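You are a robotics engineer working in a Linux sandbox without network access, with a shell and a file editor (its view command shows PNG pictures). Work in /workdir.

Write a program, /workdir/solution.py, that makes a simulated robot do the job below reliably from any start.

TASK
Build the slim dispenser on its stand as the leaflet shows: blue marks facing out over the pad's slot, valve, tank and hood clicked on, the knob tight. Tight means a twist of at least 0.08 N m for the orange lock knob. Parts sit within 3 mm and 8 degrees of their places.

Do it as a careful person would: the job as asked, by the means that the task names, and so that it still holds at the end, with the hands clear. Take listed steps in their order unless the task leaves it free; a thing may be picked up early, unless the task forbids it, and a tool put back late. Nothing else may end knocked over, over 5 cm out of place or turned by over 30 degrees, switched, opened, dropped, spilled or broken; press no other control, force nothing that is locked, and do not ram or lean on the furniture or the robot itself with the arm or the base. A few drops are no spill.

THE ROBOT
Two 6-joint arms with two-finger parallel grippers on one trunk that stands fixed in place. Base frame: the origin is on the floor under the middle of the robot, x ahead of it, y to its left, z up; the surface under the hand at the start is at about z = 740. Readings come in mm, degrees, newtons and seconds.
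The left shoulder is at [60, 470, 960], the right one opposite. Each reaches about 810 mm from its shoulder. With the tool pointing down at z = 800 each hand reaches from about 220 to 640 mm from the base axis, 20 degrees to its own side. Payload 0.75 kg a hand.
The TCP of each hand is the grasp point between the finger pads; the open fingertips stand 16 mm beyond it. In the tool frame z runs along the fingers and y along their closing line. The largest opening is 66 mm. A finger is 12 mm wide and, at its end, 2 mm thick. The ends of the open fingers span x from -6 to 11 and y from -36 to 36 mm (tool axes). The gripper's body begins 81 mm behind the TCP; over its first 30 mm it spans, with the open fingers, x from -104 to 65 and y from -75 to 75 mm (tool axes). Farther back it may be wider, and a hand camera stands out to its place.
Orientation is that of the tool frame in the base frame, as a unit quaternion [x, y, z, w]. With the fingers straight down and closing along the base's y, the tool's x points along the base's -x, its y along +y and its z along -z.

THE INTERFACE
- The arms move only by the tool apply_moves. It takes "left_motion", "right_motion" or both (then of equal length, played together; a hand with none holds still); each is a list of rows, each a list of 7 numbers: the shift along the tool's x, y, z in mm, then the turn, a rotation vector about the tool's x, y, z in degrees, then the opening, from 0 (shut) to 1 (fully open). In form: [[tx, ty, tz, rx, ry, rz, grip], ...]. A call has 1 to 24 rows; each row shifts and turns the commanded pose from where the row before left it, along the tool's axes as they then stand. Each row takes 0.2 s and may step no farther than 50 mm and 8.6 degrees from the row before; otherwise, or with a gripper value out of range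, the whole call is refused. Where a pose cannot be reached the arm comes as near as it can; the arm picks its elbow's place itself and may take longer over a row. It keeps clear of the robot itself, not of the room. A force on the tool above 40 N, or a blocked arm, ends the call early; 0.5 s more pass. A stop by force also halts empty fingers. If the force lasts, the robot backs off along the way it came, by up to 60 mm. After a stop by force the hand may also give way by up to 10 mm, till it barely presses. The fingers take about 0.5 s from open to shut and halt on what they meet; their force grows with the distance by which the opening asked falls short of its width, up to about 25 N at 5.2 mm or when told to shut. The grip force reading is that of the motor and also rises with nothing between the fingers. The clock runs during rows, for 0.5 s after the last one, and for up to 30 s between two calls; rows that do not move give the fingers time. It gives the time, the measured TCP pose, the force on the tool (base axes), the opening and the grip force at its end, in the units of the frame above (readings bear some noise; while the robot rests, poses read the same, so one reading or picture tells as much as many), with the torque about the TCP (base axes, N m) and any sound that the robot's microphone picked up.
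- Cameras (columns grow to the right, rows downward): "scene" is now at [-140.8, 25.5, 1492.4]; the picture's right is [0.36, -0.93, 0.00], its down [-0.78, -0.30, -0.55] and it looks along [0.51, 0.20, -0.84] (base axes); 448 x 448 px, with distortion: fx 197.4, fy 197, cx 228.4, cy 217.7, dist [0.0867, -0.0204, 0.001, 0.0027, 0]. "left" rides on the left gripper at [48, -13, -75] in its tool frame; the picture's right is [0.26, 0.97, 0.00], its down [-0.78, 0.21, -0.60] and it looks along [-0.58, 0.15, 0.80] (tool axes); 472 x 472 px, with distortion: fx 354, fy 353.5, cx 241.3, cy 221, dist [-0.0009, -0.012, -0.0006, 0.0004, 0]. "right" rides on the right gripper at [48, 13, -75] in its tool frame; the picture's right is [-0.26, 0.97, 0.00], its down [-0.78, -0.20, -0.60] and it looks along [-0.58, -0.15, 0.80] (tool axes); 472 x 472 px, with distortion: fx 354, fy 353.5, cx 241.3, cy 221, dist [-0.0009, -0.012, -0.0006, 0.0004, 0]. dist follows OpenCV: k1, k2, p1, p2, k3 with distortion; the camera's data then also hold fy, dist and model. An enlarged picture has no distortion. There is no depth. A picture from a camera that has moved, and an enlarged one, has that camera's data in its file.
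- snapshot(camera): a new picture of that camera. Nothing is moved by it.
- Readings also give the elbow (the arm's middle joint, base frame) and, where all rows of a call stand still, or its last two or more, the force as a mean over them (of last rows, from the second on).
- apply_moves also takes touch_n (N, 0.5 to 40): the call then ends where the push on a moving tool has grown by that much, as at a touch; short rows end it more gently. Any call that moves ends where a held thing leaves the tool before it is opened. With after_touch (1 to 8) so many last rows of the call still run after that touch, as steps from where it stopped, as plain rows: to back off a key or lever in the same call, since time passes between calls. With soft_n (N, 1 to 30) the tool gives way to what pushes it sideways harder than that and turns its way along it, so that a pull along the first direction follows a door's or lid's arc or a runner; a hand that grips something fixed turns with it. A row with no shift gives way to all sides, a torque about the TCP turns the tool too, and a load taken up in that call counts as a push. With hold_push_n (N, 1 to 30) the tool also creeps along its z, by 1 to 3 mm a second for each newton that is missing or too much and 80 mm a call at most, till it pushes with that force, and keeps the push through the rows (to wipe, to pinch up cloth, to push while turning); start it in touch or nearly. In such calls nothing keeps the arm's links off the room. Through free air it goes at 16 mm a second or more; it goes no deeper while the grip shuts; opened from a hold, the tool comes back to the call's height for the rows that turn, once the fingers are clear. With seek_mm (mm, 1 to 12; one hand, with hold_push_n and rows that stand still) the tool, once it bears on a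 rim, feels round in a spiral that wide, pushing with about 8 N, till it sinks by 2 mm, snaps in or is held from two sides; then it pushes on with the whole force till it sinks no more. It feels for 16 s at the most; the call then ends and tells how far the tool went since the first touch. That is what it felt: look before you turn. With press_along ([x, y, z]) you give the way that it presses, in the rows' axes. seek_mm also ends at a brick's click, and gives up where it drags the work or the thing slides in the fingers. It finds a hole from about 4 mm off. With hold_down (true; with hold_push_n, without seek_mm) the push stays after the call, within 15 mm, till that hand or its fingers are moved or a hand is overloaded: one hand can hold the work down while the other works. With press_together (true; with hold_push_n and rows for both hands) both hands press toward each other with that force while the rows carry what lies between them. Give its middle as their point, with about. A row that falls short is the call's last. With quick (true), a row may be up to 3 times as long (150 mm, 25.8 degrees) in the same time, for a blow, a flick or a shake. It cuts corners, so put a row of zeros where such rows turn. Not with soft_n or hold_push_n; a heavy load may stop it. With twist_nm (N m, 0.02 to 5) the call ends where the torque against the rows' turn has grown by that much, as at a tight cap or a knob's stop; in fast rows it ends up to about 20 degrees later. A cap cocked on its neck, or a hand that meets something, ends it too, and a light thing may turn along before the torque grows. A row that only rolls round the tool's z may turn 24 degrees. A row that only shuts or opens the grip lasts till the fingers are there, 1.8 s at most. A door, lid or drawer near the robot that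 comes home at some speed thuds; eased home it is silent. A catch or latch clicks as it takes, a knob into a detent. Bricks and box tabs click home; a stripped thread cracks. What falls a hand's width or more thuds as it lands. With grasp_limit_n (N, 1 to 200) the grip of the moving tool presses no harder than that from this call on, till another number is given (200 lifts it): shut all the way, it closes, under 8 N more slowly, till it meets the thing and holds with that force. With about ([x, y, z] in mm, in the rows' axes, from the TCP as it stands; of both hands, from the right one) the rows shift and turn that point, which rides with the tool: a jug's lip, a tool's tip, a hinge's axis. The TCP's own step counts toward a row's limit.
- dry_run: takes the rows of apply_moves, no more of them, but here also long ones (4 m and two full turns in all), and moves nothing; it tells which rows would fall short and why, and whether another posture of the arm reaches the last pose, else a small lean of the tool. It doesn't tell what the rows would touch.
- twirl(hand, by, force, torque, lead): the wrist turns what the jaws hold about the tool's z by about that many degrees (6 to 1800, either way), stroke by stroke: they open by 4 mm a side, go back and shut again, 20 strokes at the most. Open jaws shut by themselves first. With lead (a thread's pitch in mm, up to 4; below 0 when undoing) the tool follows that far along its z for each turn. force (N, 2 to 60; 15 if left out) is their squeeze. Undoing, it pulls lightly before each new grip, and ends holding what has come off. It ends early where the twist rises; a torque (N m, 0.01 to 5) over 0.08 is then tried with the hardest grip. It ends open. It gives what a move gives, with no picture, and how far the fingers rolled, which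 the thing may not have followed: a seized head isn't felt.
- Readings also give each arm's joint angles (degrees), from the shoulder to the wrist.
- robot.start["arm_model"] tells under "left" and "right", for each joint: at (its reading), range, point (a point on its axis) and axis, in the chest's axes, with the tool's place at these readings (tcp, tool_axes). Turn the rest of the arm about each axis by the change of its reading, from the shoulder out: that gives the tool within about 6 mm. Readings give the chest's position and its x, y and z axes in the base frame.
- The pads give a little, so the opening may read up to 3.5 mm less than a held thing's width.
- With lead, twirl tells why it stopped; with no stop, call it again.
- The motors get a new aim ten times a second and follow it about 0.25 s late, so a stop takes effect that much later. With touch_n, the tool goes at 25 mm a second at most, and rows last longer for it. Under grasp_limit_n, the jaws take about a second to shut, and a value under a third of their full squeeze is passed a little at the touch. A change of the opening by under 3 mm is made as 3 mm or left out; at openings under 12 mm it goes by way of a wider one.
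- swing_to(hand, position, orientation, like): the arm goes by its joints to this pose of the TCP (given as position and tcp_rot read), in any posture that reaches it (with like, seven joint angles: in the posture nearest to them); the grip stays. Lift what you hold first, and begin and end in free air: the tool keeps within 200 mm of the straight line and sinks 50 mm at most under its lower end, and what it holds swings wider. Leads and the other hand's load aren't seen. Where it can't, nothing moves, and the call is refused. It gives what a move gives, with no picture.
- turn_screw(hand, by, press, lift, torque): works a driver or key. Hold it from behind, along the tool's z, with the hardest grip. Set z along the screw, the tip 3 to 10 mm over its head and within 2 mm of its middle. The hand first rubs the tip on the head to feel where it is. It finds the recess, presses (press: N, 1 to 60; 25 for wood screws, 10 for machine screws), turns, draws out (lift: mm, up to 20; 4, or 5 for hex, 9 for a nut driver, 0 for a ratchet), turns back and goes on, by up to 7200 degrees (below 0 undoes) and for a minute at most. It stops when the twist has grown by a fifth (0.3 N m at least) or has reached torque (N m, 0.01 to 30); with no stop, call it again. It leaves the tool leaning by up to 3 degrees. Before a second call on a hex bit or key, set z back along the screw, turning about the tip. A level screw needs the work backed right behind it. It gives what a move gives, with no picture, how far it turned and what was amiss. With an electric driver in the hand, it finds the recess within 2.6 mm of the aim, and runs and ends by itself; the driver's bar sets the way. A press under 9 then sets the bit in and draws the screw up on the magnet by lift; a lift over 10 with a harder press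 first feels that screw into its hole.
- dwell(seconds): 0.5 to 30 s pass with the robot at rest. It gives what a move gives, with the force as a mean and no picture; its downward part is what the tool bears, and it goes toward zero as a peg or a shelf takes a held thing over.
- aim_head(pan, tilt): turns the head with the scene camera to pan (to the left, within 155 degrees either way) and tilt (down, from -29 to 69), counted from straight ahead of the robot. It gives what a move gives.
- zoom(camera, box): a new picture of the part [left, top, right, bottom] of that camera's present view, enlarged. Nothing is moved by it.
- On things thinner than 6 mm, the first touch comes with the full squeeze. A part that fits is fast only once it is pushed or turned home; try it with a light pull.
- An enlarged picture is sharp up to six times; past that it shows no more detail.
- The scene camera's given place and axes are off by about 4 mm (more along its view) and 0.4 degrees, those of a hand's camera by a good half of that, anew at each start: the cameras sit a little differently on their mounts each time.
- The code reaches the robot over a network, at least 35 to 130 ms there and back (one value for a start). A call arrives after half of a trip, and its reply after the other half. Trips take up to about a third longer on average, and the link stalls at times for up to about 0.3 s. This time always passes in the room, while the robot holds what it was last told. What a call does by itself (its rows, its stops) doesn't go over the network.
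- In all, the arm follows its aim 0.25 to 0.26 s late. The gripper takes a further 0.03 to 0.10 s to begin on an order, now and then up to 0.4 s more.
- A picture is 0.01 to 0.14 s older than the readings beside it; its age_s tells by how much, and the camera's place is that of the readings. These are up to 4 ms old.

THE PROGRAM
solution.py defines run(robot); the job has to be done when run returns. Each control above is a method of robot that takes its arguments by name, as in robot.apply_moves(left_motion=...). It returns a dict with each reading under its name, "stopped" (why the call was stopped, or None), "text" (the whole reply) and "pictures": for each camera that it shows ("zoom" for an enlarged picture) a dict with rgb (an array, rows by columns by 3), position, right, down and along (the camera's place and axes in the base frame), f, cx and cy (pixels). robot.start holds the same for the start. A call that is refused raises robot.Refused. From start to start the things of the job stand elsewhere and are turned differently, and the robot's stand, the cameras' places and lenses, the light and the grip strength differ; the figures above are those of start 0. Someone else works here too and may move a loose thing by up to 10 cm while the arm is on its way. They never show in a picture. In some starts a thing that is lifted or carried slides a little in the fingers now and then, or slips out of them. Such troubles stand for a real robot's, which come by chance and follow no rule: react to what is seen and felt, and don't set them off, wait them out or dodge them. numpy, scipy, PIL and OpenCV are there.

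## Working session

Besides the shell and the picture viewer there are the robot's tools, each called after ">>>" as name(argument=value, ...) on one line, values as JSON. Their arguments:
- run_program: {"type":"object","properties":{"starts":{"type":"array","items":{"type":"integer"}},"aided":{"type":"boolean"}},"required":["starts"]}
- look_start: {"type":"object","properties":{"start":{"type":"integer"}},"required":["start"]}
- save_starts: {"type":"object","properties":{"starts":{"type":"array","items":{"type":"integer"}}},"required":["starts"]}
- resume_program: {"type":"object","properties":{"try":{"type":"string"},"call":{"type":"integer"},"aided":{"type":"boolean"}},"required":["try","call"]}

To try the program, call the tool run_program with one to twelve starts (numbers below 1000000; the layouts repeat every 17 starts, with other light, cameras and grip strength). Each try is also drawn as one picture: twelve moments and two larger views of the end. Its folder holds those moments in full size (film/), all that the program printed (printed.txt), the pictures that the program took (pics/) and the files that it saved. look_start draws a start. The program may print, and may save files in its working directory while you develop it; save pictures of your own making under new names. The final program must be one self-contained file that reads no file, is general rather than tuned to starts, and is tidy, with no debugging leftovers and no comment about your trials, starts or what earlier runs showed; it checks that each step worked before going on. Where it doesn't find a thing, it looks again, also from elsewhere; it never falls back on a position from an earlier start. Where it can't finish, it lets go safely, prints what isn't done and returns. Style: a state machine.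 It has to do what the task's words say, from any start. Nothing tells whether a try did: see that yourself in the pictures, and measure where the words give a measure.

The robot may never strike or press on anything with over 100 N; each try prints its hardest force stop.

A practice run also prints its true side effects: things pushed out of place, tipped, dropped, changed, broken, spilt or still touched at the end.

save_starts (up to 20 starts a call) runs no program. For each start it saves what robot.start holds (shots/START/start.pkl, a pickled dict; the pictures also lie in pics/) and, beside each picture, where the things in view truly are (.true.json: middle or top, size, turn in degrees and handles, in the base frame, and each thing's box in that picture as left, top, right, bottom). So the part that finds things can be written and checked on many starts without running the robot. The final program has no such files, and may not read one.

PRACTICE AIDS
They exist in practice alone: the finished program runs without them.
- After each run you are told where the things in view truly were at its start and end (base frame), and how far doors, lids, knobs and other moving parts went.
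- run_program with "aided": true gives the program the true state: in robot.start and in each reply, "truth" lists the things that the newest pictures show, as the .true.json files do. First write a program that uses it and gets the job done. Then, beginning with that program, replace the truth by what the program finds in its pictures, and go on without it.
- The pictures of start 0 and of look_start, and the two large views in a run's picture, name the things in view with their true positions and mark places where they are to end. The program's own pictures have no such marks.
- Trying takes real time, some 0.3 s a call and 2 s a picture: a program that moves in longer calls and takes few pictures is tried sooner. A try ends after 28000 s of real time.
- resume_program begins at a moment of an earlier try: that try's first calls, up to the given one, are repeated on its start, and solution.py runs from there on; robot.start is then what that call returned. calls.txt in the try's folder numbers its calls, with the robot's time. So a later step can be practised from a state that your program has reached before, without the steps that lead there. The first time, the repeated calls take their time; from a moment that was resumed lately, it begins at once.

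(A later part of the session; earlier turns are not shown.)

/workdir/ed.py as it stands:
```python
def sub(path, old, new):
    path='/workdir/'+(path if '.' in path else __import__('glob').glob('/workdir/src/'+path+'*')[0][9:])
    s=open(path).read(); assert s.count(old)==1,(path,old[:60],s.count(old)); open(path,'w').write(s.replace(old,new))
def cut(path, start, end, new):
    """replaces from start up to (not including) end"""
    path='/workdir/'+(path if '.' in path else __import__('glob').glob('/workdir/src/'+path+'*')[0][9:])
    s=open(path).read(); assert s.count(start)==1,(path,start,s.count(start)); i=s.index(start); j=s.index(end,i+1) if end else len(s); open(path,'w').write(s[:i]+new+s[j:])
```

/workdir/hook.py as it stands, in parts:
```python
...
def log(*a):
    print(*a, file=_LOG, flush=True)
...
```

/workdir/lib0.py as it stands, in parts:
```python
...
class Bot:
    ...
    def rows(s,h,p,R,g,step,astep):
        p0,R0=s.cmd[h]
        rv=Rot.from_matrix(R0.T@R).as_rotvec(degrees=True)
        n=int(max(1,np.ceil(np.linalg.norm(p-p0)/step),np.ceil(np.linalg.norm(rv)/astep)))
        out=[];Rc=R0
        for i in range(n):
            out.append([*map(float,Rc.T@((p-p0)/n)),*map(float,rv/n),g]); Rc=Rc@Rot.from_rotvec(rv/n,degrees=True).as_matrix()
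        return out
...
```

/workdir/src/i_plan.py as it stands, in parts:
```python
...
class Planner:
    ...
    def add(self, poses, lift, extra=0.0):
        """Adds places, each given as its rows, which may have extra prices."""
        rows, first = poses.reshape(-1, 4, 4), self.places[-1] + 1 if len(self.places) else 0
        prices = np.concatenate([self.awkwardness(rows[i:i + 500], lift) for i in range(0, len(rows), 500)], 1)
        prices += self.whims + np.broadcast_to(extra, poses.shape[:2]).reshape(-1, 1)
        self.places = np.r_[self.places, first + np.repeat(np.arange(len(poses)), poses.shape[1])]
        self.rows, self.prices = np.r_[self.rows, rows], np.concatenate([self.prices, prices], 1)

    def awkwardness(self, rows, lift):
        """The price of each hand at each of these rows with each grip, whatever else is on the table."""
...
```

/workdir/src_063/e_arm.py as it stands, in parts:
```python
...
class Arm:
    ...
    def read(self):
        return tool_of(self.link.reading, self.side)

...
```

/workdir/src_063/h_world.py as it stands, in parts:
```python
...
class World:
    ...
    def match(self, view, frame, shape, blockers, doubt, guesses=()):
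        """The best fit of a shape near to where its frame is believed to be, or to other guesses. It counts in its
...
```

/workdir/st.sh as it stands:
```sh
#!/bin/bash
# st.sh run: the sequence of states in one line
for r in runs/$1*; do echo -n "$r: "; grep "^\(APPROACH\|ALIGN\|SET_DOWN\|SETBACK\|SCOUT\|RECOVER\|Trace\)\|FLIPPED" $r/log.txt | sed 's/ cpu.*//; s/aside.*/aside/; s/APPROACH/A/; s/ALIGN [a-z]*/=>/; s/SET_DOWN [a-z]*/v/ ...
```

```bash
cd /workdir; python - <<'E'
from ed import *
sub('i',"[self.awkwardness(rows[i:i + 500], lift) for i in range(0, len(rows), 500)]","[self.awkwardness(some, lift) for some in np.array_split(rows, len(rows) // 500 + 1)]")
E
awk '/APPROACH tank/{f=1} f{print} /SETBACK the tank slipped/{exit}' runs/064_start71/log.txt | cut -c1-190 | grep -v stock | head -90
```

```text
APPROACH tank left 59 20 10.2 aside[-110.   225.    -0.7] cpu37 #191
  t204 l1 at[ 294.8  469.6 1051.2] lag[ 0.5  1.3  3.3  1.1 -0.1  0.3] F[2.1 0.  0.7] w65.6    
  t207 l11 at[483.9 298.8 860.3] lag[ 2.4 -1.4  1.9  0.7 -0.4  0.2] F[-3.9  1.9  0.3] w65.6    
      72 True tank s=0.74 p=1.00 v=0.56 d=[-0.1 -2.9 -2.6 -0.3 -0.5  0.6]  at[375.5 308.1 767.9]
GRASP cpu37 #194
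  t208 l4 at[468.9 297.9 819.1] lag[-1.1  1.1  0.3  0.8 -0.  -0.1] F[2.3 0.  1. ] w65.6    
      73 True tank s=0.86 p=1.00 v=0.49 d=[-0.2  0.1  0.  -0.1  0.1 -0.1]  at[375.6 308.1 767.9]
  t210 l5 at[462.1 299.2 803.9] lag[-2.5  1.6 -2.5  0.9  0.3 -0.2] F[ 1.2 -1.  -0.2] w65.6    
      74 True tank s=0.97 p=1.00 v=0.44 d=[-0.1  0.1 -0.2 -0.1  0.1  0. ]  at[375.6 308.1 767.9]
  t212 l4 at[456.2 298.4 791.6] lag[-1.8  3.2 -3.5  1.   0.4 -0.3] F[ 0.2 -0.3  1.2] w65.6    
      75 True tank s=0.97 p=1.00 v=0.38 d=[ 0.1 -0.1  0.1 -0.  -0.1  0.1]  at[375.6 308.1 767.9]
  t213 l2 at[455.9 298.6 787.7] lag[-0.8  7.1 -3.2  0.9  0.5  0.1] F[ 1.1 -0.9  1.5] w65.6    
  t214 l1 at[455.9 299.9 787.6] lag[ 0.   7.2 -0.6  0.9  0.3  0.1] F[ 1.4 -0.6  0.1] w65.6    
  t215 l1 at[455.7 300.1 787.5] lag[ 0.2  7.  -0.5  1.1  0.2  0.3] F[ 1.8 -1.   1.6] w61.6  {'grasp_limit_n': 200}  
SETBACK the fingers missed the tank
RECOVER cpu38 #203
  t216 l1 at[455.2 301.3 787.7] lag[ 0.7  5.8 -0.7  0.9 -0.1  0.2] F[-0.8 -1.1  0.6] w66.0    
  t218 l6 at[476.6 298.9 844. ] lag[ 5.7  3.4 13.   0.3 -1.9  0.7] F[-0.1  0.2 -1.4] w66.0    
SURVEY cpu38 #205
  t221 l12 at[ 293.2  468.7 1050. ] lag[-0.4  0.9  4.1  1.4 -0.   0.1] F[ 1.7 -0.3  1.6] w66.0    
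   TRUE  body(375, 306, 768, 90)
      76 True tank s=0.79 p=1.00 v=1.00 d=[-0.1  1.5 -0.5 -0.  -0.2  0.7]  at[376.  309.3 767.9]
      76 True hood s=0.81 p=1.00 v=0.89 d=[ 0.  -0.1 -0.1 -0.1  0.2  0. ]  at[508.9 306.1 757. ]
      76 True pad s=0.93 p=0.98 v=0.78 d=[ 0.1 -0.1 -0.1  0.  -0.1  0.1]  at[ 537.6 -153.2  775.9]
      76 True strainer s=0.88 p=1.00 v=1.00 d=[ 0.  -0.  -0.1 -0.   0.1 -0.4]  at[416.  -79.  758.5]
      76 True knob s=0.76 p=1.00 v=1.00 d=[-0.1  0.   0.1  0.   0.  -1.4]  at[358.2 120.7 747. ]
PLAN cpu39 #212
APPROACH tank left 59 20 10.3 aside[-110.   225.    -0.7] cpu41 #212
  t225 l1 at[ 292.1  469.4 1049.4] lag[ 0.7  0.2  4.7  1.4 -0.1 -0.1] F[ 1.6 -0.1  0.8] w66.0    
  t228 l12 at[483.6 291.3 861.2] lag[ 1.6  2.3  2.2  1.  -0.5  0.2] F[-4.   1.9  0.5] w66.0    
      77 True tank s=0.73 p=1.00 v=0.56 d=[-1.   0.4 -0.1  0.1 -0.1  1.2]  at[374.9 309.6 767.9]
GRASP cpu41 #215
  t230 l4 at[466.9 301.6 820.2] lag[-0.2  5.3 -0.1  0.9 -0.1  0.4] F[ 1.5 -0.7  0. ] w66.0    
      78 True tank s=0.88 p=1.00 v=0.49 d=[ 0.3  0.3 -0.2 -0.1  0.1  0. ]  at[374.9 309.8 767.8]
  t232 l6 at[461.8 303.1 804.5] lag[-2.8  2.6 -3.7  0.9  0.3 -0. ] F[1.  0.4 1. ] w66.0    
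      79 True tank s=0.97 p=1.00 v=0.44 d=[-0.2  0.1  0.3 -0.   0.1 -0. ]  at[375.1 309.7 767.9]
  t234 l4 at[456.1 303.8 790.8] lag[-2.8  1.5 -3.5  1.   0.3 -0.3] F[1.  0.4 1. ] w66.0    
      80 True tank s=0.97 p=1.00 v=0.38 d=[-0.1 -0.   0.  -0.  -0.  -0. ]  at[375.1 309.7 767.9]
  t234 l1 at[454.9 302.9 788. ] lag[-2.7  1.3 -3.4  1.   0.3 -0.2] F[1.3 0.1 0.4] w66.0    
  t236 l1 at[454.9 302.5 787.5] lag[-2.7  1.7 -2.9  1.   0.4 -0.2] F[-0.6  0.5  3.2] w58.4  {'grasp_limit_n': 200}  
   TRUE  body(374, 305, 768, 90)
      81 True tank s=0.96 p=1.00 v=0.38 d=[-0.8 -1.1 -0.  -0.4 -0.1  0.6]  at[374.3 308.6 767.8] inhand[ 1.   0.  -0.4] [ 0.5  0.1 -0. ]
LIFT cpu42 #224
  t237 l5 at[454.7 303.  821. ] lag[ 5.7  1.4 11.9  0.6 -1.8  0.1] F[ 0.1 -0.4 -2.9] w58.4    
   TRUE  body(374, 306, 802, 90)
      82 True tank s=0.96 p=1.00 v=0.38 d=[-0.   0.  -0.   0.1 -0.   0. ]  at[374.  309.5 801.6] inhand[ 1.   0.1 -0.4] [ 0.4  0.1 -0.1]
CARRY cpu42 #226
  t241 l5 at[425.5 316.9 917.5] lag[ 0.3  4.1  7.   0.8 -0.7  0.8] F[ 3.4 -1.5 -0.5] w58.4    
   TRUE  body(344, 321, 898, 90)
      83 True tank s=0.94 p=1.00 v=0.38 d=[-0.   0.1 -0.   0.4  0.1  0. ]  at[344.9 323.9 898.1] inhand[-0.   0.1  0.1] [-0.3  0.1 -0.1]
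  t243 l5 at[394.4 333.3 950.1] lag[-1.9  0.5  1.2  1.3 -0.5  0.3] F[ 2.7 -0.4 -1. ] w58.4    
   TRUE  body(316, 336, 926, 86)
      84 True tank s=0.91 p=1.00 v=0.38 d=[ 0.  -0.1  0.  -0.3 -0.  -0. ]  at[315.7 338.1 926.6] inhand[0. 0. 0.] [-0.  0. -0.]
  t245 l5 at[391.4 336.9 927.1] lag[-0.7  1.6  0.5  1.2 -0.5  0. ] F[ 1.4 -0.3 -0.7] w58.4    
   TRUE  body(329, 348, 878, 63)
      85 True tank s=0.85 p=1.00 v=0.38 d=[-0.1 -0.   0.1 -0.2  0.2 -0. ]  at[328.4 350.1 879.2] inhand[0.  0.  0.1] [0.1 0.2 0.1]
  t247 l5 at[403.8 311.5 926.5] lag[-0.7  1.6 -1.8  1.4 -0.3 -0.5] F[ 0.4 -1.   0.9] w58.4    
   TRUE  body(377, 336, 856, 34)
      86 True tank s=0.80 p=1.00 v=0.38 d=[-1.7 -0.9 -0.2 -0.2  1.3  2.7]  at[374.6 336.3 857. ] inhand[0.4 0.1 1.4] [-1.1  2.3 -0.6]
  t249 l7 at[387.4 206.8 927.2] lag[-2.   2.3 -3.2  0.9  0.  -0.2] F[0.  0.  0.1] w0.0   stopped in row 7 (left hand): the held thing left the tool; the commanded pose is now the measured on
SETBACK the tank slipped
```

```bash
cd /workdir; cat > t51.py <<'E'
import glob,re,collections
n=collections.Counter(); sl=[]
for r in sorted(glob.glob('runs/0[4-6]*_start*')):
    try: L=open(r+'/log.txt').read().split('\n')
    except: continue
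    if L and L[0].startswith('RESUMED'): continue
    cur=None; st=None
    for l in L:
        if l.startswith('APPROACH'): cur=tuple(l.split()[1:5])
        if re.match('[A-Z_]+ ',l) and not l.startswith('SETBACK'):
            st=l.split()[0]
            if st=='LIFT' and cur: n[cur[0],cur[2], cur[3] if cur[0]=='tank' else '']+=1
        if l.startswith('SETBACK') and ('slipped' in l or 'missed' in l or 'does not show' in l) or 'SLID' in l: sl.append((r[5:],st,cur,l.strip()[:70]))
print(sorted(n.items()))
for s in sl: print(*s)
E
python t51.py
```

```text
[(('hood', '56', ''), 58), (('knob', '26.6', ''), 45), (('nozzle', '24', ''), 53), (('pad', '46', ''), 49), (('pump', '28', ''), 49), (('strainer', '40.6', ''), 62), (('tank', '3', '35'), 7), (('tank', '3', '45'), 2), (('tank', '56', '0'), 2), (('tank', '56', '15'), 1), (('tank', '56', '25'), 11), (('tank', '56', '35'), 19), (('tank', '56', '45'), 2), (('tank', '56', '55'), 4), (('tank', '59', '20'), 14), (('tank', '59', '35'), 37), (('tank', '59', '55'), 1), (('valve', '22', ''), 49)]
041_start2 GRASP ('hood', 'left', '56', '45') SETBACK the hood does not show in the fingers
042_start10 GRASP ('tank', 'left', '59', '35') SETBACK the fingers missed the tank
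042_start10 INSERT ('tank', 'left', '59', '35') SETBACK the tank does not show in the fingers
042_start10 LIFT ('tank', 'left', '59', '35') SETBACK the tank does not show in the fingers
042_start10 CARRY ('tank', 'left', '59', '35') SETBACK the tank does not show in the fingers
042_start10 CARRY ('tank', 'left', '59', '35') SETBACK the tank does not show in the fingers
042_start10 CARRY ('tank', 'left', '59', '35') SETBACK the tank does not show in the fingers
042_start10 CARRY ('tank', 'left', '59', '35') SETBACK the tank does not show in the fingers
042_start10 CARRY ('tank', 'left', '59', '35') SETBACK the tank does not show in the fingers
042_start10 CARRY ('tank', 'left', '59', '35') SETBACK the tank does not show in the fingers
042_start10 CARRY ('tank', 'left', '59', '35') SETBACK the tank does not show in the fingers
042_start10 CARRY ('tank', 'left', '59', '35') SETBACK the tank does not show in the fingers
042_start10 CARRY ('tank', 'left', '59', '35') SETBACK the tank does not show in the fingers
042_start10 CARRY ('tank', 'left', '59', '35') SETBACK the tank does not show in the fingers
042_start10 CARRY ('tank', 'left', '59', '35') SETBACK the tank does not show in the fingers
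046_start44 INSERT ('nozzle', 'right', '24', '19') SLID nozzle 0.56 0.71 [-1.3  0.2 -1.1  1.   5.9  0.7]
046_start44 CARRY ('strainer', 'right', '40.6', '25') SETBACK the strainer slipped out
046_start45 ALIGN ('nozzle', 'right', '24', '25') SLID nozzle 0.47 0.64 [ 0.6  0.9 -1.4  0.6 -1.9 -0.1]
046_start45 GRASP ('tank', 'right', '59', '35') SETBACK the fingers missed the tank
046_start45 ALIGN ('strainer', 'right', '40.6', '25') SLID strainer 0.48 0.56 [ 0.8  0.2  1.7  0.5 -0.3 -0.1]
046_start46 GRASP ('tank', 'left', '59', '35') SETBACK the fingers missed the tank
046_start46 CARRY ('tank', 'left', '59', '35') SLID tank 0.54 0.63 [-3.6  1.6 -1.4  1.9  2.7 -1.7]
046_start46 ALIGN ('strainer', 'left', '40.6', '25') SLID strainer 0.53 0.61 [-0.1 -0.8  0.4 -0.9  0.2  0.3]
046_start46 ALIGN ('strainer', 'left', '40.6', '25') SLID strainer 0.53 0.67 [ 0.7 -2.7  0.4 -2.4 -1.7  0.4]
047_start47 GRASP ('tank', 'right', '59', '19') SETBACK the fingers missed the tank
047_start47 ALIGN ('pad', 'right', '46', '55') SLID pad 0.53 0.66 [ 0.5 -0.6 -0.2 -0.5  1.2 -0.6]
047_start49 ALIGN ('strainer', 'left', '40.6', '35') SLID strainer 0.55 0.63 [ 2.3 -1.5  0.3  0.8 -0.7  0. ]
047_start50 ALIGN ('nozzle', 'right', '24', '35') SLID nozzle 0.47 0.58 [ 0.7  0.6 -0.3 -0.7 -2.2 -0. ]
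047_start50 ALIGN ('strainer', 'left', '40.6', '35') SLID strainer 0.48 0.6 [-1.1 -0.4  0.5 -1.5  3.   0.6]
052_start52 ALIGN ('nozzle', 'right', '24', '35') SLID nozzle 0.49 0.65 [ 0.6  0.7 -1.6  1.  -1.2 -0.3]
052_start52 ALIGN ('nozzle', 'right', '24', '35') SLID nozzle 0.59 0.68 [-1.8 -0.3  0.8 -0.4  0.3  1. ]
052_start52 ALIGN ('nozzle', 'right', '24', '35') SLID nozzle 0.53 0.63 [ 0.7 -0.2 -0.1  0.7 -1.9  0.2]
052_start53 ALIGN ('strainer', 'right', '40.6', '45') SLID strainer 0.4 0.64 [-5.6 -0.5 -0.2  0.1 -1.1 -0.4]
052_start53 ALIGN ('strainer', 'right', '40.6', '45') SLID strainer 0.42 0.69 [ 7.4  2.5 -2.2  0.9 -1.5  1.3]
052_start53 ALIGN ('strainer', 'right', '40.6', '45') SLID strainer 0.5 0.58 [-6.1 -4.2 -0.2  1.   0.6  0.5]
052_start53 ALIGN ('strainer', 'right', '40.6', '45') SLID strainer 0.54 0.73 [ 2.7  1.5 -0.8 -0.3 -0.8  3.4]
052_start54 ALIGN ('nozzle', 'right', '24', '35') SLID nozzle 0.55 0.64 [  1.    0.7 -12.9   3.8  -0.8   0.3]
052_start54 ALIGN ('nozzle', 'right', '24', '35') SLID nozzle 0.34 0.67 [-2.6 -2.2 13.  -3.1  0.1  0.4]
052_start54 CARRY ('tank', 'right', '59', '20') SLID tank 0.75 0.83 [-0.3 -0.5 -0.7 -0.4  0.1  0.6]
052_start54 ALIGN ('strainer', 'right', '40.6', '45') SLID strainer 0.51 0.6 [-0.7  0.1 -0.4 -1.5  0.3  0.4]
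052_start54 CARRY ('hood', 'left', '56', '25') SETBACK the hood does not show in the fingers
052_start54 CARRY ('hood', 'left', '56', '25') SETBACK the hood does not show in the fingers
052_start54 CARRY ('hood', 'left', '56', '25') SETBACK the hood does not show in the fingers
052_start54 CARRY ('hood', 'left', '56', '25') SETBACK the hood does not show in the fingers
052_start54 CARRY ('hood', 'left', '56', '25') SETBACK the hood does not show in the fingers
052_start54 CARRY ('hood', 'left', '56', '25') SETBACK the hood does not show in the fingers
052_start54 CARRY ('hood', 'left', '56', '25') SETBACK the hood does not show in the fingers
052_start54 CARRY ('hood', 'left', '56', '25') SETBACK the hood does not show in the fingers
052_start54 CARRY ('hood', 'left', '56', '25') SETBACK the hood does not show in the fingers
052_start54 CARRY ('hood', 'left', '56', '25') SETBACK the hood does not show in the fingers
052_start54 CARRY ('hood', 'left', '56', '25') SETBACK the hood does not show in the fingers
052_start54 CARRY ('hood', 'left', '56', '25') SETBACK the hood does not show in the fingers
052_start54 CARRY ('hood', 'left', '56', '25') SETBACK the hood does not show in the fingers
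052_start54 CARRY ('hood', 'left', '56', '25') SETBACK the hood does not show in the fingers
052_start55 ALIGN ('nozzle', 'right', '24', '29') SLID nozzle 0.49 0.59 [ 0.1  0.2  0.5 -2.1 -1.   0.1]
052_start55 ALIGN ('nozzle', 'right', '24', '29') SLID nozzle 0.55 0.68 [-2.7 -0.9  0.8  0.3  1.8  0.9]
052_start55 ALIGN ('strainer', 'left', '40.6', '25') SLID strainer 0.51 0.66 [-0.7  1.1  1.7 -0.4  0.   0.9]
052_start56 ALIGN ('strainer', 'left', '40.6', '35') SLID strainer 0.5 0.64 [ 0.5 -3.5 -0.7 -3.1 -0.7  0.4]
058_start57 CARRY ('tank', 'left', '59', '20') SLID tank 0.74 0.86 [ 1.3  1.   0.4  1.5 -1.3 -1.6]
058_start57 CARRY ('tank', 'left', '56', '25') SETBACK the tank slipped out
058_start58 GRASP ('tank', 'right', '59', '20') SETBACK the fingers missed the tank
058_start58 GRASP ('tank', 'right', '59', '20') SETBACK the fingers missed the tank
058_start59 GRASP ('hood', 'left', '56', '26') SLID hood 0.62 0.72 [-0.3 -0.  -0.2 -0.  -0.4 -0. ]
058_start62 CARRY ('pad', 'right', '46', '55') SLID pad 0.41 0.9 [ 0.7 -0.3 -2.  -1.1 -1.  -2.1]
058_start62 CARRY ('knob', 'left', '26.6', '45') SETBACK the knob slipped out
058_start62 ALIGN ('knob', 'left', '26.6', '45') SLID knob 0.45 0.69 [-0.1  0.2 -0.3 -3.  -1.6 -0.2]
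058_start65 CARRY ('tank', 'left', '59', '20') SLID tank 0.76 0.91 [ 1.8 -1.   0.4 -0.5 -1.9 -1.2]
058_start67 CARRY ('hood', 'left', '56', '25') SLID hood 0.43 0.76 [ 2.6 -1.  -3.6 -1.5  2.  -1. ]
058_start68 LIFT ('nozzle', 'right', '24', '16') SETBACK the nozzle slipped out
058_start68 CARRY ('strainer', 'left', '40.6', '25') SETBACK the strainer slipped out
064_start71 GRASP ('tank', 'left', '59', '20') SETBACK the fingers missed the tank
064_start71 CARRY ('tank', 'left', '59', '20') SETBACK the tank slipped
064_start72 LIFT ('tank', 'left', '56', '25') SETBACK the tank slipped
064_start72 GRASP ('hood', 'left', '56', '15') SLID hood 0.71 0.82 [ 0.5 -0.4  0.5  0.9  0.8 -0.1]
064_start74 GRASP ('tank', 'left', '59', '20') SETBACK the fingers missed the tank
064_start74 CARRY ('tank', 'left', '59', '20') SETBACK the tank slipped
064_start76 GRASP ('tank', 'right', '59', '20') SETBACK the fingers missed the tank
064_start76 GRASP ('tank', 'left', '59', '35') SETBACK the fingers missed the tank
064_start80 INSERT ('tank', 'left', '56', '25') SETBACK the tank does not show in the fingers
064_start80 LIFT ('pad', 'left', '46', '35') SLID pad 0.52 0.71 [-0.1 -0.3 -0.9 -3.3 -2.1  1.2]
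```

```bash
cd /workdir; awk '/APPROACH tank/{f=1} f{print} /SETBACK the tank slipped/{exit}' runs/064_start74/log.txt | cut -c1-170 | grep -v stock | grep -v "True \(hood\|pad\|strainer\|knob\)" | head -70; cat src/b_things.py | sed -n 1,110p
```

```text
APPROACH tank left 59 20 7.7 aside[100.  330.   -0.2] cpu37 #190
  t213 l1 at[ 292.5  460.7 1055.6] lag[ 2.6  1.6  2.1  0.9 -0.2  0.4] F[-0.8 -0.5 -1. ] w65.9    
  t216 l13 at[318.7 467.  867.9] lag[-1.1  3.7 -2.7  0.6  1.   0.8] F[0.1 0.2 1.5] w65.9    
      72 True tank s=0.78 p=1.00 v=0.56 d=[ 0.7 -0.5 -0.6 -0.1 -0.   0.1]  at[283.4 373.7 767.8]
GRASP cpu38 #193
  t218 l4 at[317.4 455.4 826.8] lag[-2.5  2.7 -3.9  0.5  0.5 -0.2] F[ 0.4 -0.2  1.8] w65.9    
      73 True tank s=0.87 p=1.00 v=0.48 d=[-0.1  0.   0.2 -0.2  0.1  0.1]  at[283.4 373.8 767.8]
  t220 l6 at[315.5 449.5 805. ] lag[-3.9  2.8 -2.7  0.4  0.6 -0.2] F[ 0.  -1.   1.5] w65.9    
      74 True tank s=0.98 p=1.00 v=0.44 d=[-0.   0.1 -0.1 -0.1  0.   0.1]  at[283.3 373.9 767.8]
  t221 l3 at[313.  445.9 795.5] lag[-3.9  3.8 -3.1  0.4  0.6 -0.2] F[0.8 0.2 0.9] w65.9    
      75 True tank s=0.97 p=1.00 v=0.38 d=[ 0.  -0.2 -0.1  0.1 -0.   0.1]  at[283.3 373.8 767.8]
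  t222 l1 at[312.3 445.8 792. ] lag[-3.1  5.1 -2.9  0.4  0.5  0. ] F[-0.4  0.9  3.8] w65.9    
  t224 l1 at[312.6 445.4 791.6] lag[-3.4  5.5 -2.5  0.8  0.8  0.1] F[ 1.2 -0.3  1.8] w61.6  {'grasp_limit_n': 200}  
SETBACK the fingers missed the tank
RECOVER cpu38 #201
  t225 l1 at[311.5 445.4 790.8] lag[-2.3  5.5 -1.7  0.8  0.5  0.3] F[-0.9  0.6 -0.3] w65.9    
  t227 l6 at[318.2 464.7 847.2] lag[ 3.1  5.9  3.1  0.9 -0.7  0.6] F[ 0.4  0.  -1.8] w65.9    
SURVEY cpu38 #203
  t230 l13 at[ 292.7  463.7 1052.7] lag[ 2.9 -0.3  4.8  1.  -0.7 -0.8] F[ 0.   1.  -2.2] w65.9    
   TRUE  body(281, 367, 768, 90)
      76 True tank s=0.81 p=0.98 v=1.00 d=[-1.4 -0.6 -0.5  0.1 -0.2  1.3]  at[283.1 373.4 767.7]
PLAN cpu40 #210
APPROACH tank left 59 20 7.7 aside[100.  330.   -0.2] cpu42 #210
  t235 l1 at[ 293.   463.6 1053.9] lag[ 2.6 -0.2  3.6  0.8 -0.6 -0.6] F[ 0.9 -0.3 -1.8] w65.9    
  t239 l13 at[320.9 466.4 868.3] lag[-2.3  3.5 -3.5  0.6  0.8  0.7] F[ 0.5 -0.2  1.5] w65.9    
      77 True tank s=0.78 p=1.00 v=0.57 d=[-1.5 -0.9 -0.3  0.1  0.1  1.3]  at[282.1 372.6 767.7]
GRASP cpu43 #213
  t240 l4 at[311.9 456.1 825.3] lag[-2.2  1.7 -3.1  0.6  0.7 -0.3] F[ 0.7 -0.2  0.5] w65.9    
      78 True tank s=0.87 p=1.00 v=0.48 d=[-0.1  0.3  0.3 -0.1  0.1 -0. ]  at[282.1 372.7 767.7]
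  t242 l6 at[311.8 449.2 806.3] lag[-3.4  2.2 -3.2  0.6  0.8 -0.1] F[0.4 0.1 1.6] w65.9    
      79 True tank s=0.97 p=1.00 v=0.44 d=[-0.1 -0.2  0.  -0.   0.1  0. ]  at[282.1 372.6 767.7]
  t244 l3 at[309.8 446.5 795.1] lag[-3.6  2.3 -3.   0.6  0.7 -0.3] F[ 0.5 -0.1  1.4] w65.9    
      80 True tank s=0.97 p=1.00 v=0.38 d=[-0.2 -0.  -0.   0.  -0.   0. ]  at[282.  372.6 767.7]
  t245 l1 at[309.  446.1 793.1] lag[-3.3  2.3 -3.8  0.6  0.9 -0.4] F[0.4 1.9 1.3] w65.9    
  t247 l1 at[308.2 445.4 792.5] lag[-2.5  3.  -3.2  0.6  0.6 -0.1] F[-0.4 -0.3  3. ] w58.5  {'grasp_limit_n': 200}  
   TRUE  body(279, 366, 768, 90)
      81 True tank s=0.97 p=1.00 v=0.38 d=[-1.6 -1.2 -0.4  0.2 -0.1 -0.2]  at[280.5 371.5 767.3] inhand[0.3 0.  0.5] [-0.1 -0.7 -0.3]
LIFT cpu44 #222
  t249 l5 at[308.9 444.5 827.4] lag[ 3.9  3.4  3.3  0.8 -0.7 -0.2] F[ 0.   1.2 -3.9] w58.5    
   TRUE  body(280, 367, 802, 90)
      82 True tank s=0.95 p=1.00 v=0.38 d=[-0.  -0.1  0.  -0.1  0.1  0. ]  at[281.3 372.2 801.2] inhand[0.3 0.1 0.6] [-0.1 -0.7 -0.3]
CARRY cpu44 #224
  t253 l5 at[304.4 451.3 870.6] lag[ 4.1  2.9  3.6  1.2 -0.6 -0.1] F[-1.   0.3 -2.5] w58.5    
   TRUE  body(268, 386, 834, 81)
      83 True tank s=0.89 p=1.00 v=0.38 d=[ 0.1  0.1 -0.3  0.  -0.  -0. ]  at[269.1 390.8 833.4] inhand[-0.1 -0.1  0.2] [ 0.  -0.1  0. ]
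  t255 l5 at[317.2 469.2 888.6] lag[ 3.8  2.4  4.5  0.8 -0.7 -0.2] F[ 0.8  0.2 -2.4] w58.5    
   TRUE  body(277, 426, 836, 64)
      84 True tank s=0.83 p=1.00 v=0.38 d=[-0.   0.   0.   0.1  0.1  0. ]  at[278.  430.4 834.8] inhand[-0.1 -0.1  0.2] [-0.  -0.1 -0. ]
  t257 l5 at[352.6 479.1 926.9] lag[ 4.1  2.5  5.6  0.7 -1.  -0.1] F[-0.2 -0.3 -2.7] w58.5    
   TRUE  body(321, 459, 861, 45)
      85 True tank s=0.93 p=1.00 v=0.38 d=[-0.3 -0.4  0.3 -0.3  0.2  0. ]  at[321.5 463.3 860.6] inhand[-0.  -0.   0.1] [0.  0.2 0. ]
  t259 l5 at[400.8 468.1 989.1] lag[ 3.6  0.3  6.2  0.5 -1.2 -0.2] F[ 0.6 -0.1 -1.2] w0.0   stopped in row 5 (left hand): the held thing left the tool; the commanded pose
SETBACK the tank slipped


# --------------------------------------------------------------------------- the things of the job

TABLE = 740.0


class Kind:
    """What a thing looks like and the room it takes. `turns` lists the turns about z that leave it the same
    (None: all of them) and `tilts` the ways it can come to lie: the first `usual` ones are the likeliest. `steady`
    lists the ways to put it down, each as the tilt at rest and then those from which it tips into that one.
    `seat` is its place in the stand's frame."""

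    def __init__(self, skins, solids, turns=(0,), tilts=((0, 0),), usual=1, steady=(), main=None, seat=np.eye(4)):
        self.skins, self.shape, self.solids, self.turns, self.seat = skins, Shape(skins), solids, turns, seat
        self.usual, self.main = usual, main or skins[0][1]
        self.rests = [self.resting(tilt) for tilt in tilts]
        self.steady = [[self.resting(tilt) for tilt in way] for way in steady]
        self.surface = np.concatenate([solid.surface(8.0) for solid in solids])

    def resting(self, tilt):
        """Its pose over the point beneath its middle, when it lies on a level top with that tilt."""
        T = spin(*tilt)
        return shift(*-apply(T, self.shape.middle)[:2], -apply(T, self.shape.points)[:, 2].min()) @ T


def dot(radius, z, paint, at=(0, 0)):
    return lathe([(radius, z + 0.05), (0, z + 0.05)], paint, at, 16)


def on_front(skin, x, z):
    """Moves a flat mark onto the face that looks along -x."""
    return moved(skin, shift(x - 0.05, 0, z) @ spin(y=-90))


STAND = Kind(
    [prism([(55, 50, 0), (55, 50, 3.8), (0, 0, 3.8)], 'steel', (5, 0)),
     prism([(10.3, 21.6, 3.8), (10.3, 21.6, 30)], 'steel', (22.5, 0)),
     block(40.4, 28, 30, 36, 'dark', (-7.6, 0)),
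     prism([(29.7, 24.75, 36), (29.7, 24.75, 42), (27.7, 22.75, 45), (26.55, 21.6, 45), (26.55, 21.6, 36)], 'dark'),
     lathe([(12, 36), (12, 50), (7.5, 50), (6, 48.4), (6, 30)], 'dark'),
     prism([(6.5, 21.6, 36), (6.5, 21.6, 52), (5, 20.1, 52), (3.4, 19.4, 40.8), (3.4, 19.4, 36)], 'dark', (-41.6, 0))]
    + [dot(4, 3.8, 'steel', (5 + x, y)) for x in (-45, 45) for y in (-40, 40)],
    [Solid((55, 50), 0, 4, (5, 0)), Solid((11, 22), 4, 30, (22.5, 0)), Solid((40.5, 28), 30, 36, (-7.5, 0)),
     Solid((30, 25), 36, 45), Solid(12, 36, 50), Solid((6.5, 21.6), 36, 52, (-41.6, 0))], main='dark')

RACK = Kind(
    [block(25, 75, 0, 34, 'brown'), dot(3.8, 34.3, 'steel', (18, -68)), dot(3.8, 34.3, 'steel', (-18, 68))]
    + [dot(6.2, 34, 'dark', (0, y)) for y in (-50, 0, 50)],
    [Solid((25, 75), 0, 34)], turns=(0, 180))

HOLDER = Kind(
    [block(20, 35, 0, 4, 'brown'), block(11.5, 27, 4, 20.6, 'brown')],
    [Solid((20, 35), 0, 4), Solid((11.5, 27), 0, 21)], turns=(0, 180))

PANEL = shift(-21.5, 0, 134.5) @ spin(y=-60)
LEAFLET = Kind(
    [moved(prism([(150, 210, 0), (0, 0, 0)], 'white'), PANEL)],
    [Solid((151, 210), -5, 0, placed=PANEL), Solid((97, 210), 0, 4)])

NOZZLE = Kind(
    [lathe([(0, 0), (2, 0), (5.15, 5.6), (5.15, 29), (12, 29), (12, 40), (7.4, 40), (5.9, 38.6), (5.9, 31.8), (0, 31.8)], 'white')],
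    [Solid(5.2, 0, 29), Solid(12, 29, 40)], turns=None, tilts=((0, 0), (0, 73.7), (0, 180)),
    steady=[[(0, 73.7), (0, 105)], [(0, 180)]], seat=shift(z=22))

PUMP = Kind(
    [lathe([(0, 0), (3.6, 0), (5.15, 2), (5.15, 8), (14.1, 8), (14.1, 24), (13.5, 24), (13.5, 36), (7.4, 36), (5.9, 34.6),
            (5.9, 27.5), (0, 27.5)], 'blue')],
    [Solid(5.2, 0, 8), Solid(14, 8, 36)], turns=None, tilts=((0, 0), (0, 90), (0, 180)),
    steady=[[(0, 90), (0, 105)], [(0, 180)]], seat=shift(z=54))

VALVE = Kind(
    [lathe([(0, 0), (3.6, 0), (5.15, 2), (5.15, 8), (11, 8), (11, 18), (10, 19), (0, 19)], 'red'), dot(3.9, 19, 'dark')],
    [Solid(5.2, 0, 8), Solid(11, 8, 19)], turns=None, tilts=((0, 0), (0, 47), (0, 90), (0, 180)),
    steady=[[(0, 47), (0, 100)], [(0, 180)]], seat=shift(z=82.3))

TANK = Kind(
    [prism([(33, 28, 66), (33, 28, 142), (29.5, 24.4, 142), (29.5, 24.4, 148), (0, 0, 148)], 'white'),
     prism([(0, 0, 63), (29.9, 24.9, 63), (29.9, 24.9, 0), (33, 28, 0), (33, 28, 66)], 'dark'),
     lathe([(21.1, 148), (21.1, 152.1), (17.9, 152.1), (16.5, 150.7), (16.5, 148.1)], 'white'),
     on_front(prism([(71, 15.5, 0), (0, 0, 0)], 'blue'), -33, 71)],
    [Solid((33, 28), 63, 142), Solid((29.5, 24.5), 142, 148), Solid(21, 148, 152)]
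    + [Solid((1.5, 28), 0, 63, (x, 0)) for x in (-31.5, 31.5)] + [Solid((33, 1.5), 0, 63, (0, y)) for y in (-26.5, 26.5)],
    tilts=((90, 0), (-90, 0), (0, 0), (0, 90), (0, -90), (0, 180)), usual=2,
    steady=[[(90, 0)], [(-90, 0)], [(0, 0)]], seat=shift(z=36))

PAD = Kind(
    [pillow(6.9, 23, 17, 63, 3.1, 'grey'), block(2.8, 18.5, 0, 17, 'grey'), on_front(dot(12.1, 0, 'blue'), -6.9, 46.3)],
    [Solid((7, 23), 17, 63), Solid((3, 18.5), 0, 17)], tilts=((0, 90), (0, -90), (90, 0), (-90, 0), (0, 180)),
    steady=[[(0, 90), (0, 10)], [(0, -90)]], seat=shift(-41.6, 0, 36))

STRAINER = Kind(
    [lathe([(0, 0), (13, 0), (15.1, 2), (15.1, 26.2), (20.3, 26.2), (20.3, 37), (12.9, 37), (12.9, 3), (0, 3)], 'yellow')],
    [Solid(15.1, 0, 26), Solid(20.4, 26, 37)], turns=None, tilts=((0, 0), (0, 78), (0, 180)),
    steady=[[(0, 0)], [(0, 78), (0, 100)], [(0, 180)]], seat=shift(z=160.6))

HOOD = Kind(
    [prism([(0, 0, 21), (30, 25, 21), (30, 25, 0), (32.95, 27.9, 0), (32.95, 27.9, 24), (0, 0, 24)], 'dark'),
     lathe([(3.05, 24), (3.05, 32.7), (2, 34), (0, 34)], 'steel', sides=16)],
    [Solid((33, 28), 0, 24), Solid(3, 24, 34)], turns=(0, 180), tilts=((0, 0), (159, 0), (0, 162), (90, 0), (0, 90)),
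    steady=[[(0, 0)], [(0, 90)]], seat=shift(z=178))

KNOB = Kind(
    [lathe([(0, 11), (3.4, 11), (3.4, 1.7), (5.1, 0), (13.3, 0), (13.3, 12.4), (11.8, 14), (0, 14)], 'orange')],
    [Solid(13.3, 0, 14)], turns=None, tilts=((0, 0), (0, 90), (0, 180)),
    steady=[[(0, 0)], [(0, 90), (0, 100)], [(0, 180)]], seat=shift(z=203))

MARKS = dict(                           # points on the blue marks, which look along -x
    tank=np.array([(-33, y, z) for y in (-13, 13) for z in range(10, 140, 15)]),
    pad=np.array([(-7, y, 46 + z) for y in (-6, 0, 6) for z in (-6, 0, 6)]))
```

```bash
cd /workdir; for r in runs/064_start*; do echo "$r: $(head -c 330 $r/printed.txt | tr '\n' ' ')"; done; ./st.sh 064_start80 | cut -c1-1200
```

```text
runs/064_start69: The dispenser is built. snaps 5 pops 2 unheard 0 twists [0.16, 0.09, 0.16] strokes 26 3 
runs/064_start70: The dispenser is built. snaps 5 pops 2 unheard 0 twists [0.08, 0.07, 0.11, 0.13, 0.15, 0.16] strokes 21 6 SETBACKS | insert:the hood does not go in 
runs/064_start71: Not fitted: tank, pad, strainer, hood, knob; the tank is nowhere to be seen. snaps 1 pops 0 unheard 0 twists [] strokes 0 0 SETBACKS | grasp:the fingers missed the tank | carry:the tank slipped | scout:the tank is nowhere to be seen | scout:the tank is nowhere to be seen | scout:the tank is nowhere to be seen | scout:the tank is
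runs/064_start72: The dispenser is built. snaps 5 pops 2 unheard 0 twists [0.1, 0.14, 0.13, 0.14, 0.18, 0.18] strokes 16 7 SETBACKS | approach:the nozzle is not where it was | approach:the nozzle is not where it was | lift:the tank slipped | approach:the tank is not where it was | slid hood 0.71>0.82 1mm 
runs/064_start73: 
runs/064_start74: Not fitted: tank, pad, strainer, hood, knob; the tank is nowhere to be seen. snaps 1 pops 0 unheard 0 twists [] strokes 0 0 SETBACKS | grasp:the fingers missed the tank | carry:the tank slipped | scout:the tank is nowhere to be seen | scout:the tank is nowhere to be seen | scout:the tank is nowhere to be seen | scout:the tank is
runs/064_start75: The dispenser is built. snaps 3 pops 0 unheard 0 twists [0.12, 0.11, 0.12, 0.17, 0.15] strokes 18 5 
runs/064_start76: The dispenser is built. snaps 5 pops 2 unheard 0 twists [0.07, 0.09, 0.09, 0.13, 0.15, 0.16] strokes 16 6 SETBACKS | grasp:the fingers missed the tank | verify:the tank is not on its seat | grasp:the fingers missed the tank 
runs/064_start77: The dispenser is built. snaps 5 pops 2 unheard 0 twists [0.14, 0.12, 0.13, 0.17] strokes 19 4 
runs/064_start78: The dispenser is built. snaps 4 pops 1 unheard 0 twists [0.15, 0.13, 0.18] strokes 19 3 SETBACKS | carry:the tank faces the wrong way 
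runs/064_start79: The dispenser is built. snaps 5 pops 2 unheard 0 twists [0.12, 0.12, 0.12, 0.14, 0.15, 0.14] strokes 21 7 
runs/064_start80: The dispenser is built. snaps 4 pops 1 unheard 0 twists [0.09, 0.13, 0.17, 0.18] strokes 19 4 SETBACKS | carry:the tank faces the wrong way | insert:the tank does not show in the fingers | slid pad 0.52>0.71 1mm 
runs/064_start80: A nozzle L 24 25 0.0;=> L 24.5 25 0.0;A pump L 28 35 0.3;=> L 28.0 35 0.1;A valve R 22 45 1.5;=> R 21.9 45 1.2;A tank L 3 35 9.3 aside;v L 3.7 36 7.2 aside;A tank L 59 35 3.2;      FLIPPED tank;SETBACK the tank faces the wrong way;RECOVER;v L 59.7 54 4.6 aside;A tank L 56 25 0.1;=> L 56.9 26 0.0;SETBACK the tank does not show in the fingers;RECOVER;A pad R 46 25 9.3 aside;v R 46.4 25 9.3 aside;A pad L 46 20 5.8 aside;v L 46.4 20 5.7 aside;A pad L 46 35 1.7;=> L 46.4 36 0.3;A strainer L 40.6 25 0.0;=> L 40.8 25 0.0;A hood L 56 25 0.0;=> L 56.4 25 0.1;=> L 56.4 25 0.1;A knob L 26.6 25 0.0;=> L 27.5 25 0.0;
```

```bash
cd /workdir; awk '/APPROACH tank right 59 35/{f=1} f{print} /APPROACH pad/{exit}' runs/064_start76/log.txt | grep -v "True \(hood\|pad\|strainer\|knob\|stand\)" | sed 's/lag\[[^]]*\]//' | cut -c1-170 | awk '/^ALIGN/{f=1} f' | head -100
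```

```text
ALIGN tank right 60.0 36 1.6 seat cpu61 #266
   TRUE  body(418, 88, 941, 1)
      100 True tank s=0.68 p=1.00 v=0.97 d=[ 0.   0.   0.1  0.  -0.  -0. ]  seat[-3.3 -2.2 90.1] [-0.  1. -0.] inhand[ 0.  -0.  -0.3] [-0.2  0.2 -0.1]
      101 None tank  seat[-3.1 -2.6 90.1] [-0.2  1.  -0.1] inhand[ 0.  -0.  -0.3] [-0.2  0.2 -0.1]
  t312 r3 at[ 415.4   72.1 1014.2]  F[-4.4 -3.9 -2.4] w58.5    
   TRUE  body(423, 94, 941, 1)
      102 True tank s=0.69 p=1.00 v=0.97 d=[-0.  -0.   0.1 -0.   0.   0. ]  seat[ 2.6  3.9 90.4] [0.  0.8 0.3] inhand[ 0.  -0.  -0.3] [-0.2  0.2 -0.1]
      103 None tank  seat[ 3.   3.5 90.3] [-0.1  0.7  0.3] inhand[ 0.  -0.  -0.3] [-0.2  0.2 -0.1]
  t317 r17 at[411.9  69.7 955.7]  F[0.9 0.5 0.2] w58.5    
   TRUE  body(423, 92, 883, 1)
      104 True tank s=0.69 p=1.00 v=0.97 d=[-0.1  0.  -0.  -0.   0.1  0. ]  seat[ 3.3  2.6 32.1] [ 0.5  0.2 -0.7] inhand[ 0.  -0.  -0.3] [-0.2  0.2 -0.1]
      105 None tank s=0.37 p=0.00 v=0.14 d=[-0.8  0.4 -1.  -0.1  0.1  0.1]  seat[ 3.2  2.3 32.2] [ 0.6  0.3 -0.7] inhand[ 0.  -0.  -0.3] [-0.2  0.2 -0.1]
  t319 r4 at[409.4  66.8 942.8]  F[-1.   0.4  1.1] w58.5    
   TRUE  body(421, 90, 870, 1)
      106 True tank s=0.69 p=1.00 v=0.97 d=[-0.1 -0.  -0.1 -0.   0.1  0. ]  seat[ 1.3 -0.5 19.3] [ 0.6  0.2 -0.9] inhand[ 0.  -0.  -0.3] [-0.2  0.2 -0.1]
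      107 True tank s=0.88 p=1.00 v=0.19 d=[-0.7  0.3 -1.2 -0.2  0.1  0.1]  seat[ 0.9  0.3 18.5] [ 0.5  0.1 -0.8] inhand[ 0.  -0.  -0.3] [-0.2  0.2 -0. ]
  t320 r2 at[407.6  66.5 935.4]  F[ 0.7  0.1 -1.1] w58.5    
   TRUE  body(420, 89, 863, 1)
      108 True tank s=0.69 p=1.00 v=0.97 d=[-0.1 -0.   0.  -0.   0.1  0. ]  seat[-0.3  0.2 11.2] [ 0.6  0.  -1. ] inhand[ 0.  -0.  -0.3] [-0.1  0.2 -0. ]
   TRUE  body(420, 89, 862, 1)
      109 True tank s=0.89 p=1.00 v=0.21 d=[-0.4 -0.2 -0.1 -0.2  0.1  0. ]  seat[-0.6  0.  11.1] [ 0.5 -0.  -1. ] inhand[ 0.  -0.  -0.2] [-0.1  0.2 -0. ]
INSERT tank [ 0.6 11.1  1.1] 1 0 cpu64 #280
  t322 r1 at[407.2  66.7 932.3]  F[-0.2  0.   0.1] w58.5    
  t322 r1 at[407.2  66.8 932.1]  F[ 1.6 -0.1  0.6] w58.5    
  t323 r1 at[407.4  67.  931.1]  F[0.2 0.  0.8] w58.5    
  t324 r1 at[407.5  67.1 930.9]  F[ 0.2 -1.1  1.4] w58.5    
  t325 r1 at[407.8  67.  925.9]  F[-2.  -2.9  1.8] w58.5    
  t326 r1 at[407.8  67.2 925.9]  F[-1.5 -2.8  1.9] w58.5    
  t326 r1 at[407.9  67.4 925.9]  F[-2.2 -2.1  1.5] w58.5    
  t328 r4 at[408.9  72.9 926. ]  F[-2.2 -5.1  4.9] w58.5    
   TRUE  body(421, 93, 853, 2)
      110 True tank s=0.68 p=1.00 v=0.97 d=[-0.2 -4.7 -1.2 -3.8  0.1  0.2]  seat[-0.4  0.4  1.9] [-1.9  0.4  0.3] inhand[-0.1 -0.  -0. ] [-0.  -3.6  0. ]
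      111 True tank s=0.69 p=1.00 v=0.97 d=[-0.  -0.1 -0.  -0.1  0.   0. ]  seat[-0.5  0.4  1.9] [-1.9  0.4  0.3] inhand[-0.1 -0.   0. ] [-0.  -3.7  0. ]
      112 True tank s=0.93 p=1.00 v=0.24 d=[ 0.  -0.1 -1.1 -0.3 -0.1 -0.3]  seat[-0.3  0.4  1.2] [-2.   0.3  0.2] inhand[-0.3 -0.   0.2] [-0.1 -3.7  0. ]
CLICK tank [0.5 1.2 2. ] 1 0 cpu65 #291
  t330 r4 at[409.3  77.2 925.7]  F[-5.6 -7.4 14.1] w58.5    
  t331 r4 at[409.8  81.2 925.3]  F[-7.  -9.7 19.1] w58.6    
  t333 r4 at[411.6  84.6 925.2]  F[-10.  -14.3  26.6] w58.8    
  t334 r4 at[412.   89.8 930.2]  F[-1.8 -2.3 -0.6] w58.9    
RELEASE tank [28.3  9.1  6.2] 1 0 cpu65 #295
  t335 r1 at[413.5  92.  936.6]  F[ 0.1  0.2 -0.9] w66.0    
  t337 r8 at[420.5  46.2 984.4]  F[ 4.5  3.9 -1. ] w66.0    
VERIFY tank [28.3  9.1  6.2] 1 0 cpu65 #297
   TRUE  valve(425, 125, 821, 66) body(420, 129, 855, 26)
      113 False tank s=0.14 p=0.87 v=0.97 d=[-2.3  1.5 -0.1  1.   2.   0.2]  seat[ 1.4 28.2  9.1] [ 2.2 -0.1  5.7]
      114 False tank s=0.32 p=0.99 v=0.97 d=[-1.5 10.8 13.1  2.1 -0.2 -5.7]  seat[ 1.4 28.2  9.2] [ 2.3 -0.1  5.8]
      115 True tank s=0.65 p=1.00 v=0.24 d=[-1.5  4.6 -2.2 -5.3 -5.5  4.9]  seat[ 7.2 26.3  7.1] [-2.7 -5.2 10.8]
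SETBACK the tank is not on its seat
RECOVER cpu66 #300
  t339 l1 at[428.7 164.  832.4]  F[ 1.   1.  -0.3] w13.9    
  t341 l6 at[429.1 214.5 862.7]  F[ 3.2 -0.4 -2.5] w13.9    
SURVEY cpu66 #302
  t347 l24 at[ 300.2  429.  1048.2]  F[ 1.7 -1.4  0.4] w13.9    
  t348 l3 at[ 291.1  468.1 1051.6]  F[ 0.6  0.  -0.8] w13.9    
  t352 r19 at[ 312.3 -493.4 1062.8]  F[2.  0.4 2. ] w66.0    
   TRUE  valve(270, 153, 754, 90) body(322, 259, 768, 90)
      stock valve 0.53 0.05
      116 False tank s=0.23 p=0.54 v=0.96 d=[-0.2  0.2 -0.1  0.3 -0.2  0.7]  seat[ 7.2 26.3  7.1] [-2.7 -5.2 10.8]
      116 False strainer s=0.12 p=0.12 v=1.00 d=[-0.  -0.3 -0.   0.   0.   0.2]  at[301.6 197.  758.4]
      116 False knob s=0.28 p=0.34 v=1.00 d=[ 0.   0.2  0.  -0.   0.  -0.6]  at[399.5 228.7 747. ]
      seek tank True (0.85, array([322.3, 261.1, 768. ]), array([-0.3,  1. ,  0. ]))
      seek strainer True (0.84, array([256.1, 183. , 758.5]), array([0., 0., 1.]))
      seek knob True (np.float64(0.64), array([399.3, 229.5, 747. ]), array([0., 0., 1.]))
PLAN cpu69 #311
APPROACH tank left 59 35 4.8 seat cpu69 #311
  t357 l1 at[ 290.4  469.  1051.6]  F[ 0.3 -0.6 -0.1] w65.8    
  t362 l19 at[295.4 378.2 858.2]  F[0.4 0.1 0.8] w65.8    
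      117 True tank s=0.76 p=1.00 v=0.63 d=[-2.1 -0.7 -2.1 -0.1  0.1  0.8]  at[321.7 260.6 768. ]
GRASP cpu70 #314
  t363 l4 at[300.  360.4 817.7]  F[ 0.4 -0.3  1.2] w65.8    
      118 True tank s=0.74 p=1.00 v=0.62 d=[-1.   0.2 -0.7  0.1 -0.  -0.2]  at[321.6 260.5 768. ]
  t365 l6 at[304.9 349.1 800.6]  F[-1.7  0.9  1.1] w65.8    
      119 True tank s=0.73 p=1.00 v=0.62 d=[-0.1  0.3  0.5  0.2  0.1 -0.1]  at[322.4 260.3 768. ]
  t367 l3 at[305.2 344.  790.6]  F[-1.1  0.2  1.2] w65.8    
      120 True tank s=0.74 p=1.00 v=0.61 d=[-0.1  0.1  0.1  0.1  0.1 -0. ]  at[322.6 260.3 768. ]
  t368 l1 at[305.4 342.2 788.3]  F[-1.1  0.   2.1] w65.8    
  t369 l1 at[306.2 341.6 788.3]  F[-3.1  2.5  4.3] w61.6  {'grasp_limit_n': 200}  
SETBACK the fingers missed the tank
RECOVER cpu70 #322
  t370 l1 at[307.7 342.  788.2]  F[-0.1 -0.1  1.1] w66.0    
  t372 l6 at[295.9 372.6 837.6]  F[ 1.6 -0.5 -1. ] w66.0    
SURVEY cpu70 #324
  t376 l20 at[ 292.6  471.6 1050.3]  F[-0.6 -0.1 -1.7] w66.0    
   TRUE  body(324, 258, 768, 90)
      stock pump 0.63 0.12
      stock valve 1.0 0.06
      121 True tank s=0.86 p=1.00 v=1.00 d=[ 2.3 -0.3  0.7  0.2  0.  -0.9]  at[324.2 259.7 768.2]
      121 None knob  at[399.7 228.4 747. ]
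PLAN cpu72 #331
APPROACH tank left 59 35 4.5 seat cpu72 #331
  t379 l1 at[ 292.4  471.3 1051. ]  F[ 0.9 -0.3 -1.7] w66.0    
  t383 l18 at[298.3 370.5 861.4]  F[ 0.  -0.4  0.5] w66.0    
      122 True tank s=0.81 p=1.00 v=0.94 d=[-0.4 -1.4 -0.4 -0.3  0.1 -0. ]  at[324.3 259.2 768.1]
GRASP cpu72 #334
  t385 l4 at[304.  354.1 822.7]  F[0.6 0.6 2. ] w66.0    
      123 True tank s=0.81 p=1.00 v=1.00 d=[-0.   0.1 -0.1  0.1  0.1 -0. ]  at[324.4 259.2 768.1]
  t387 l6 at[309.2 343.6 804.7]  F[-1.6  0.9  1.2] w66.0    
      124 True tank s=0.79 p=1.00 v=1.00 d=[-0.5 -0.1  0.6  0.   0.  -0.1]  at[324.6 259.1 768.2]
  t388 l3 at[309.5 338.3 794.5]  F[-0.8  0.3  1.8] w66.0    
      125 True tank s=0.77 p=1.00 v=1.00 d=[-0.2 -0.4 -0.1 -0.   0.1 -0.1]  at[324.3 259.  768.2]
```

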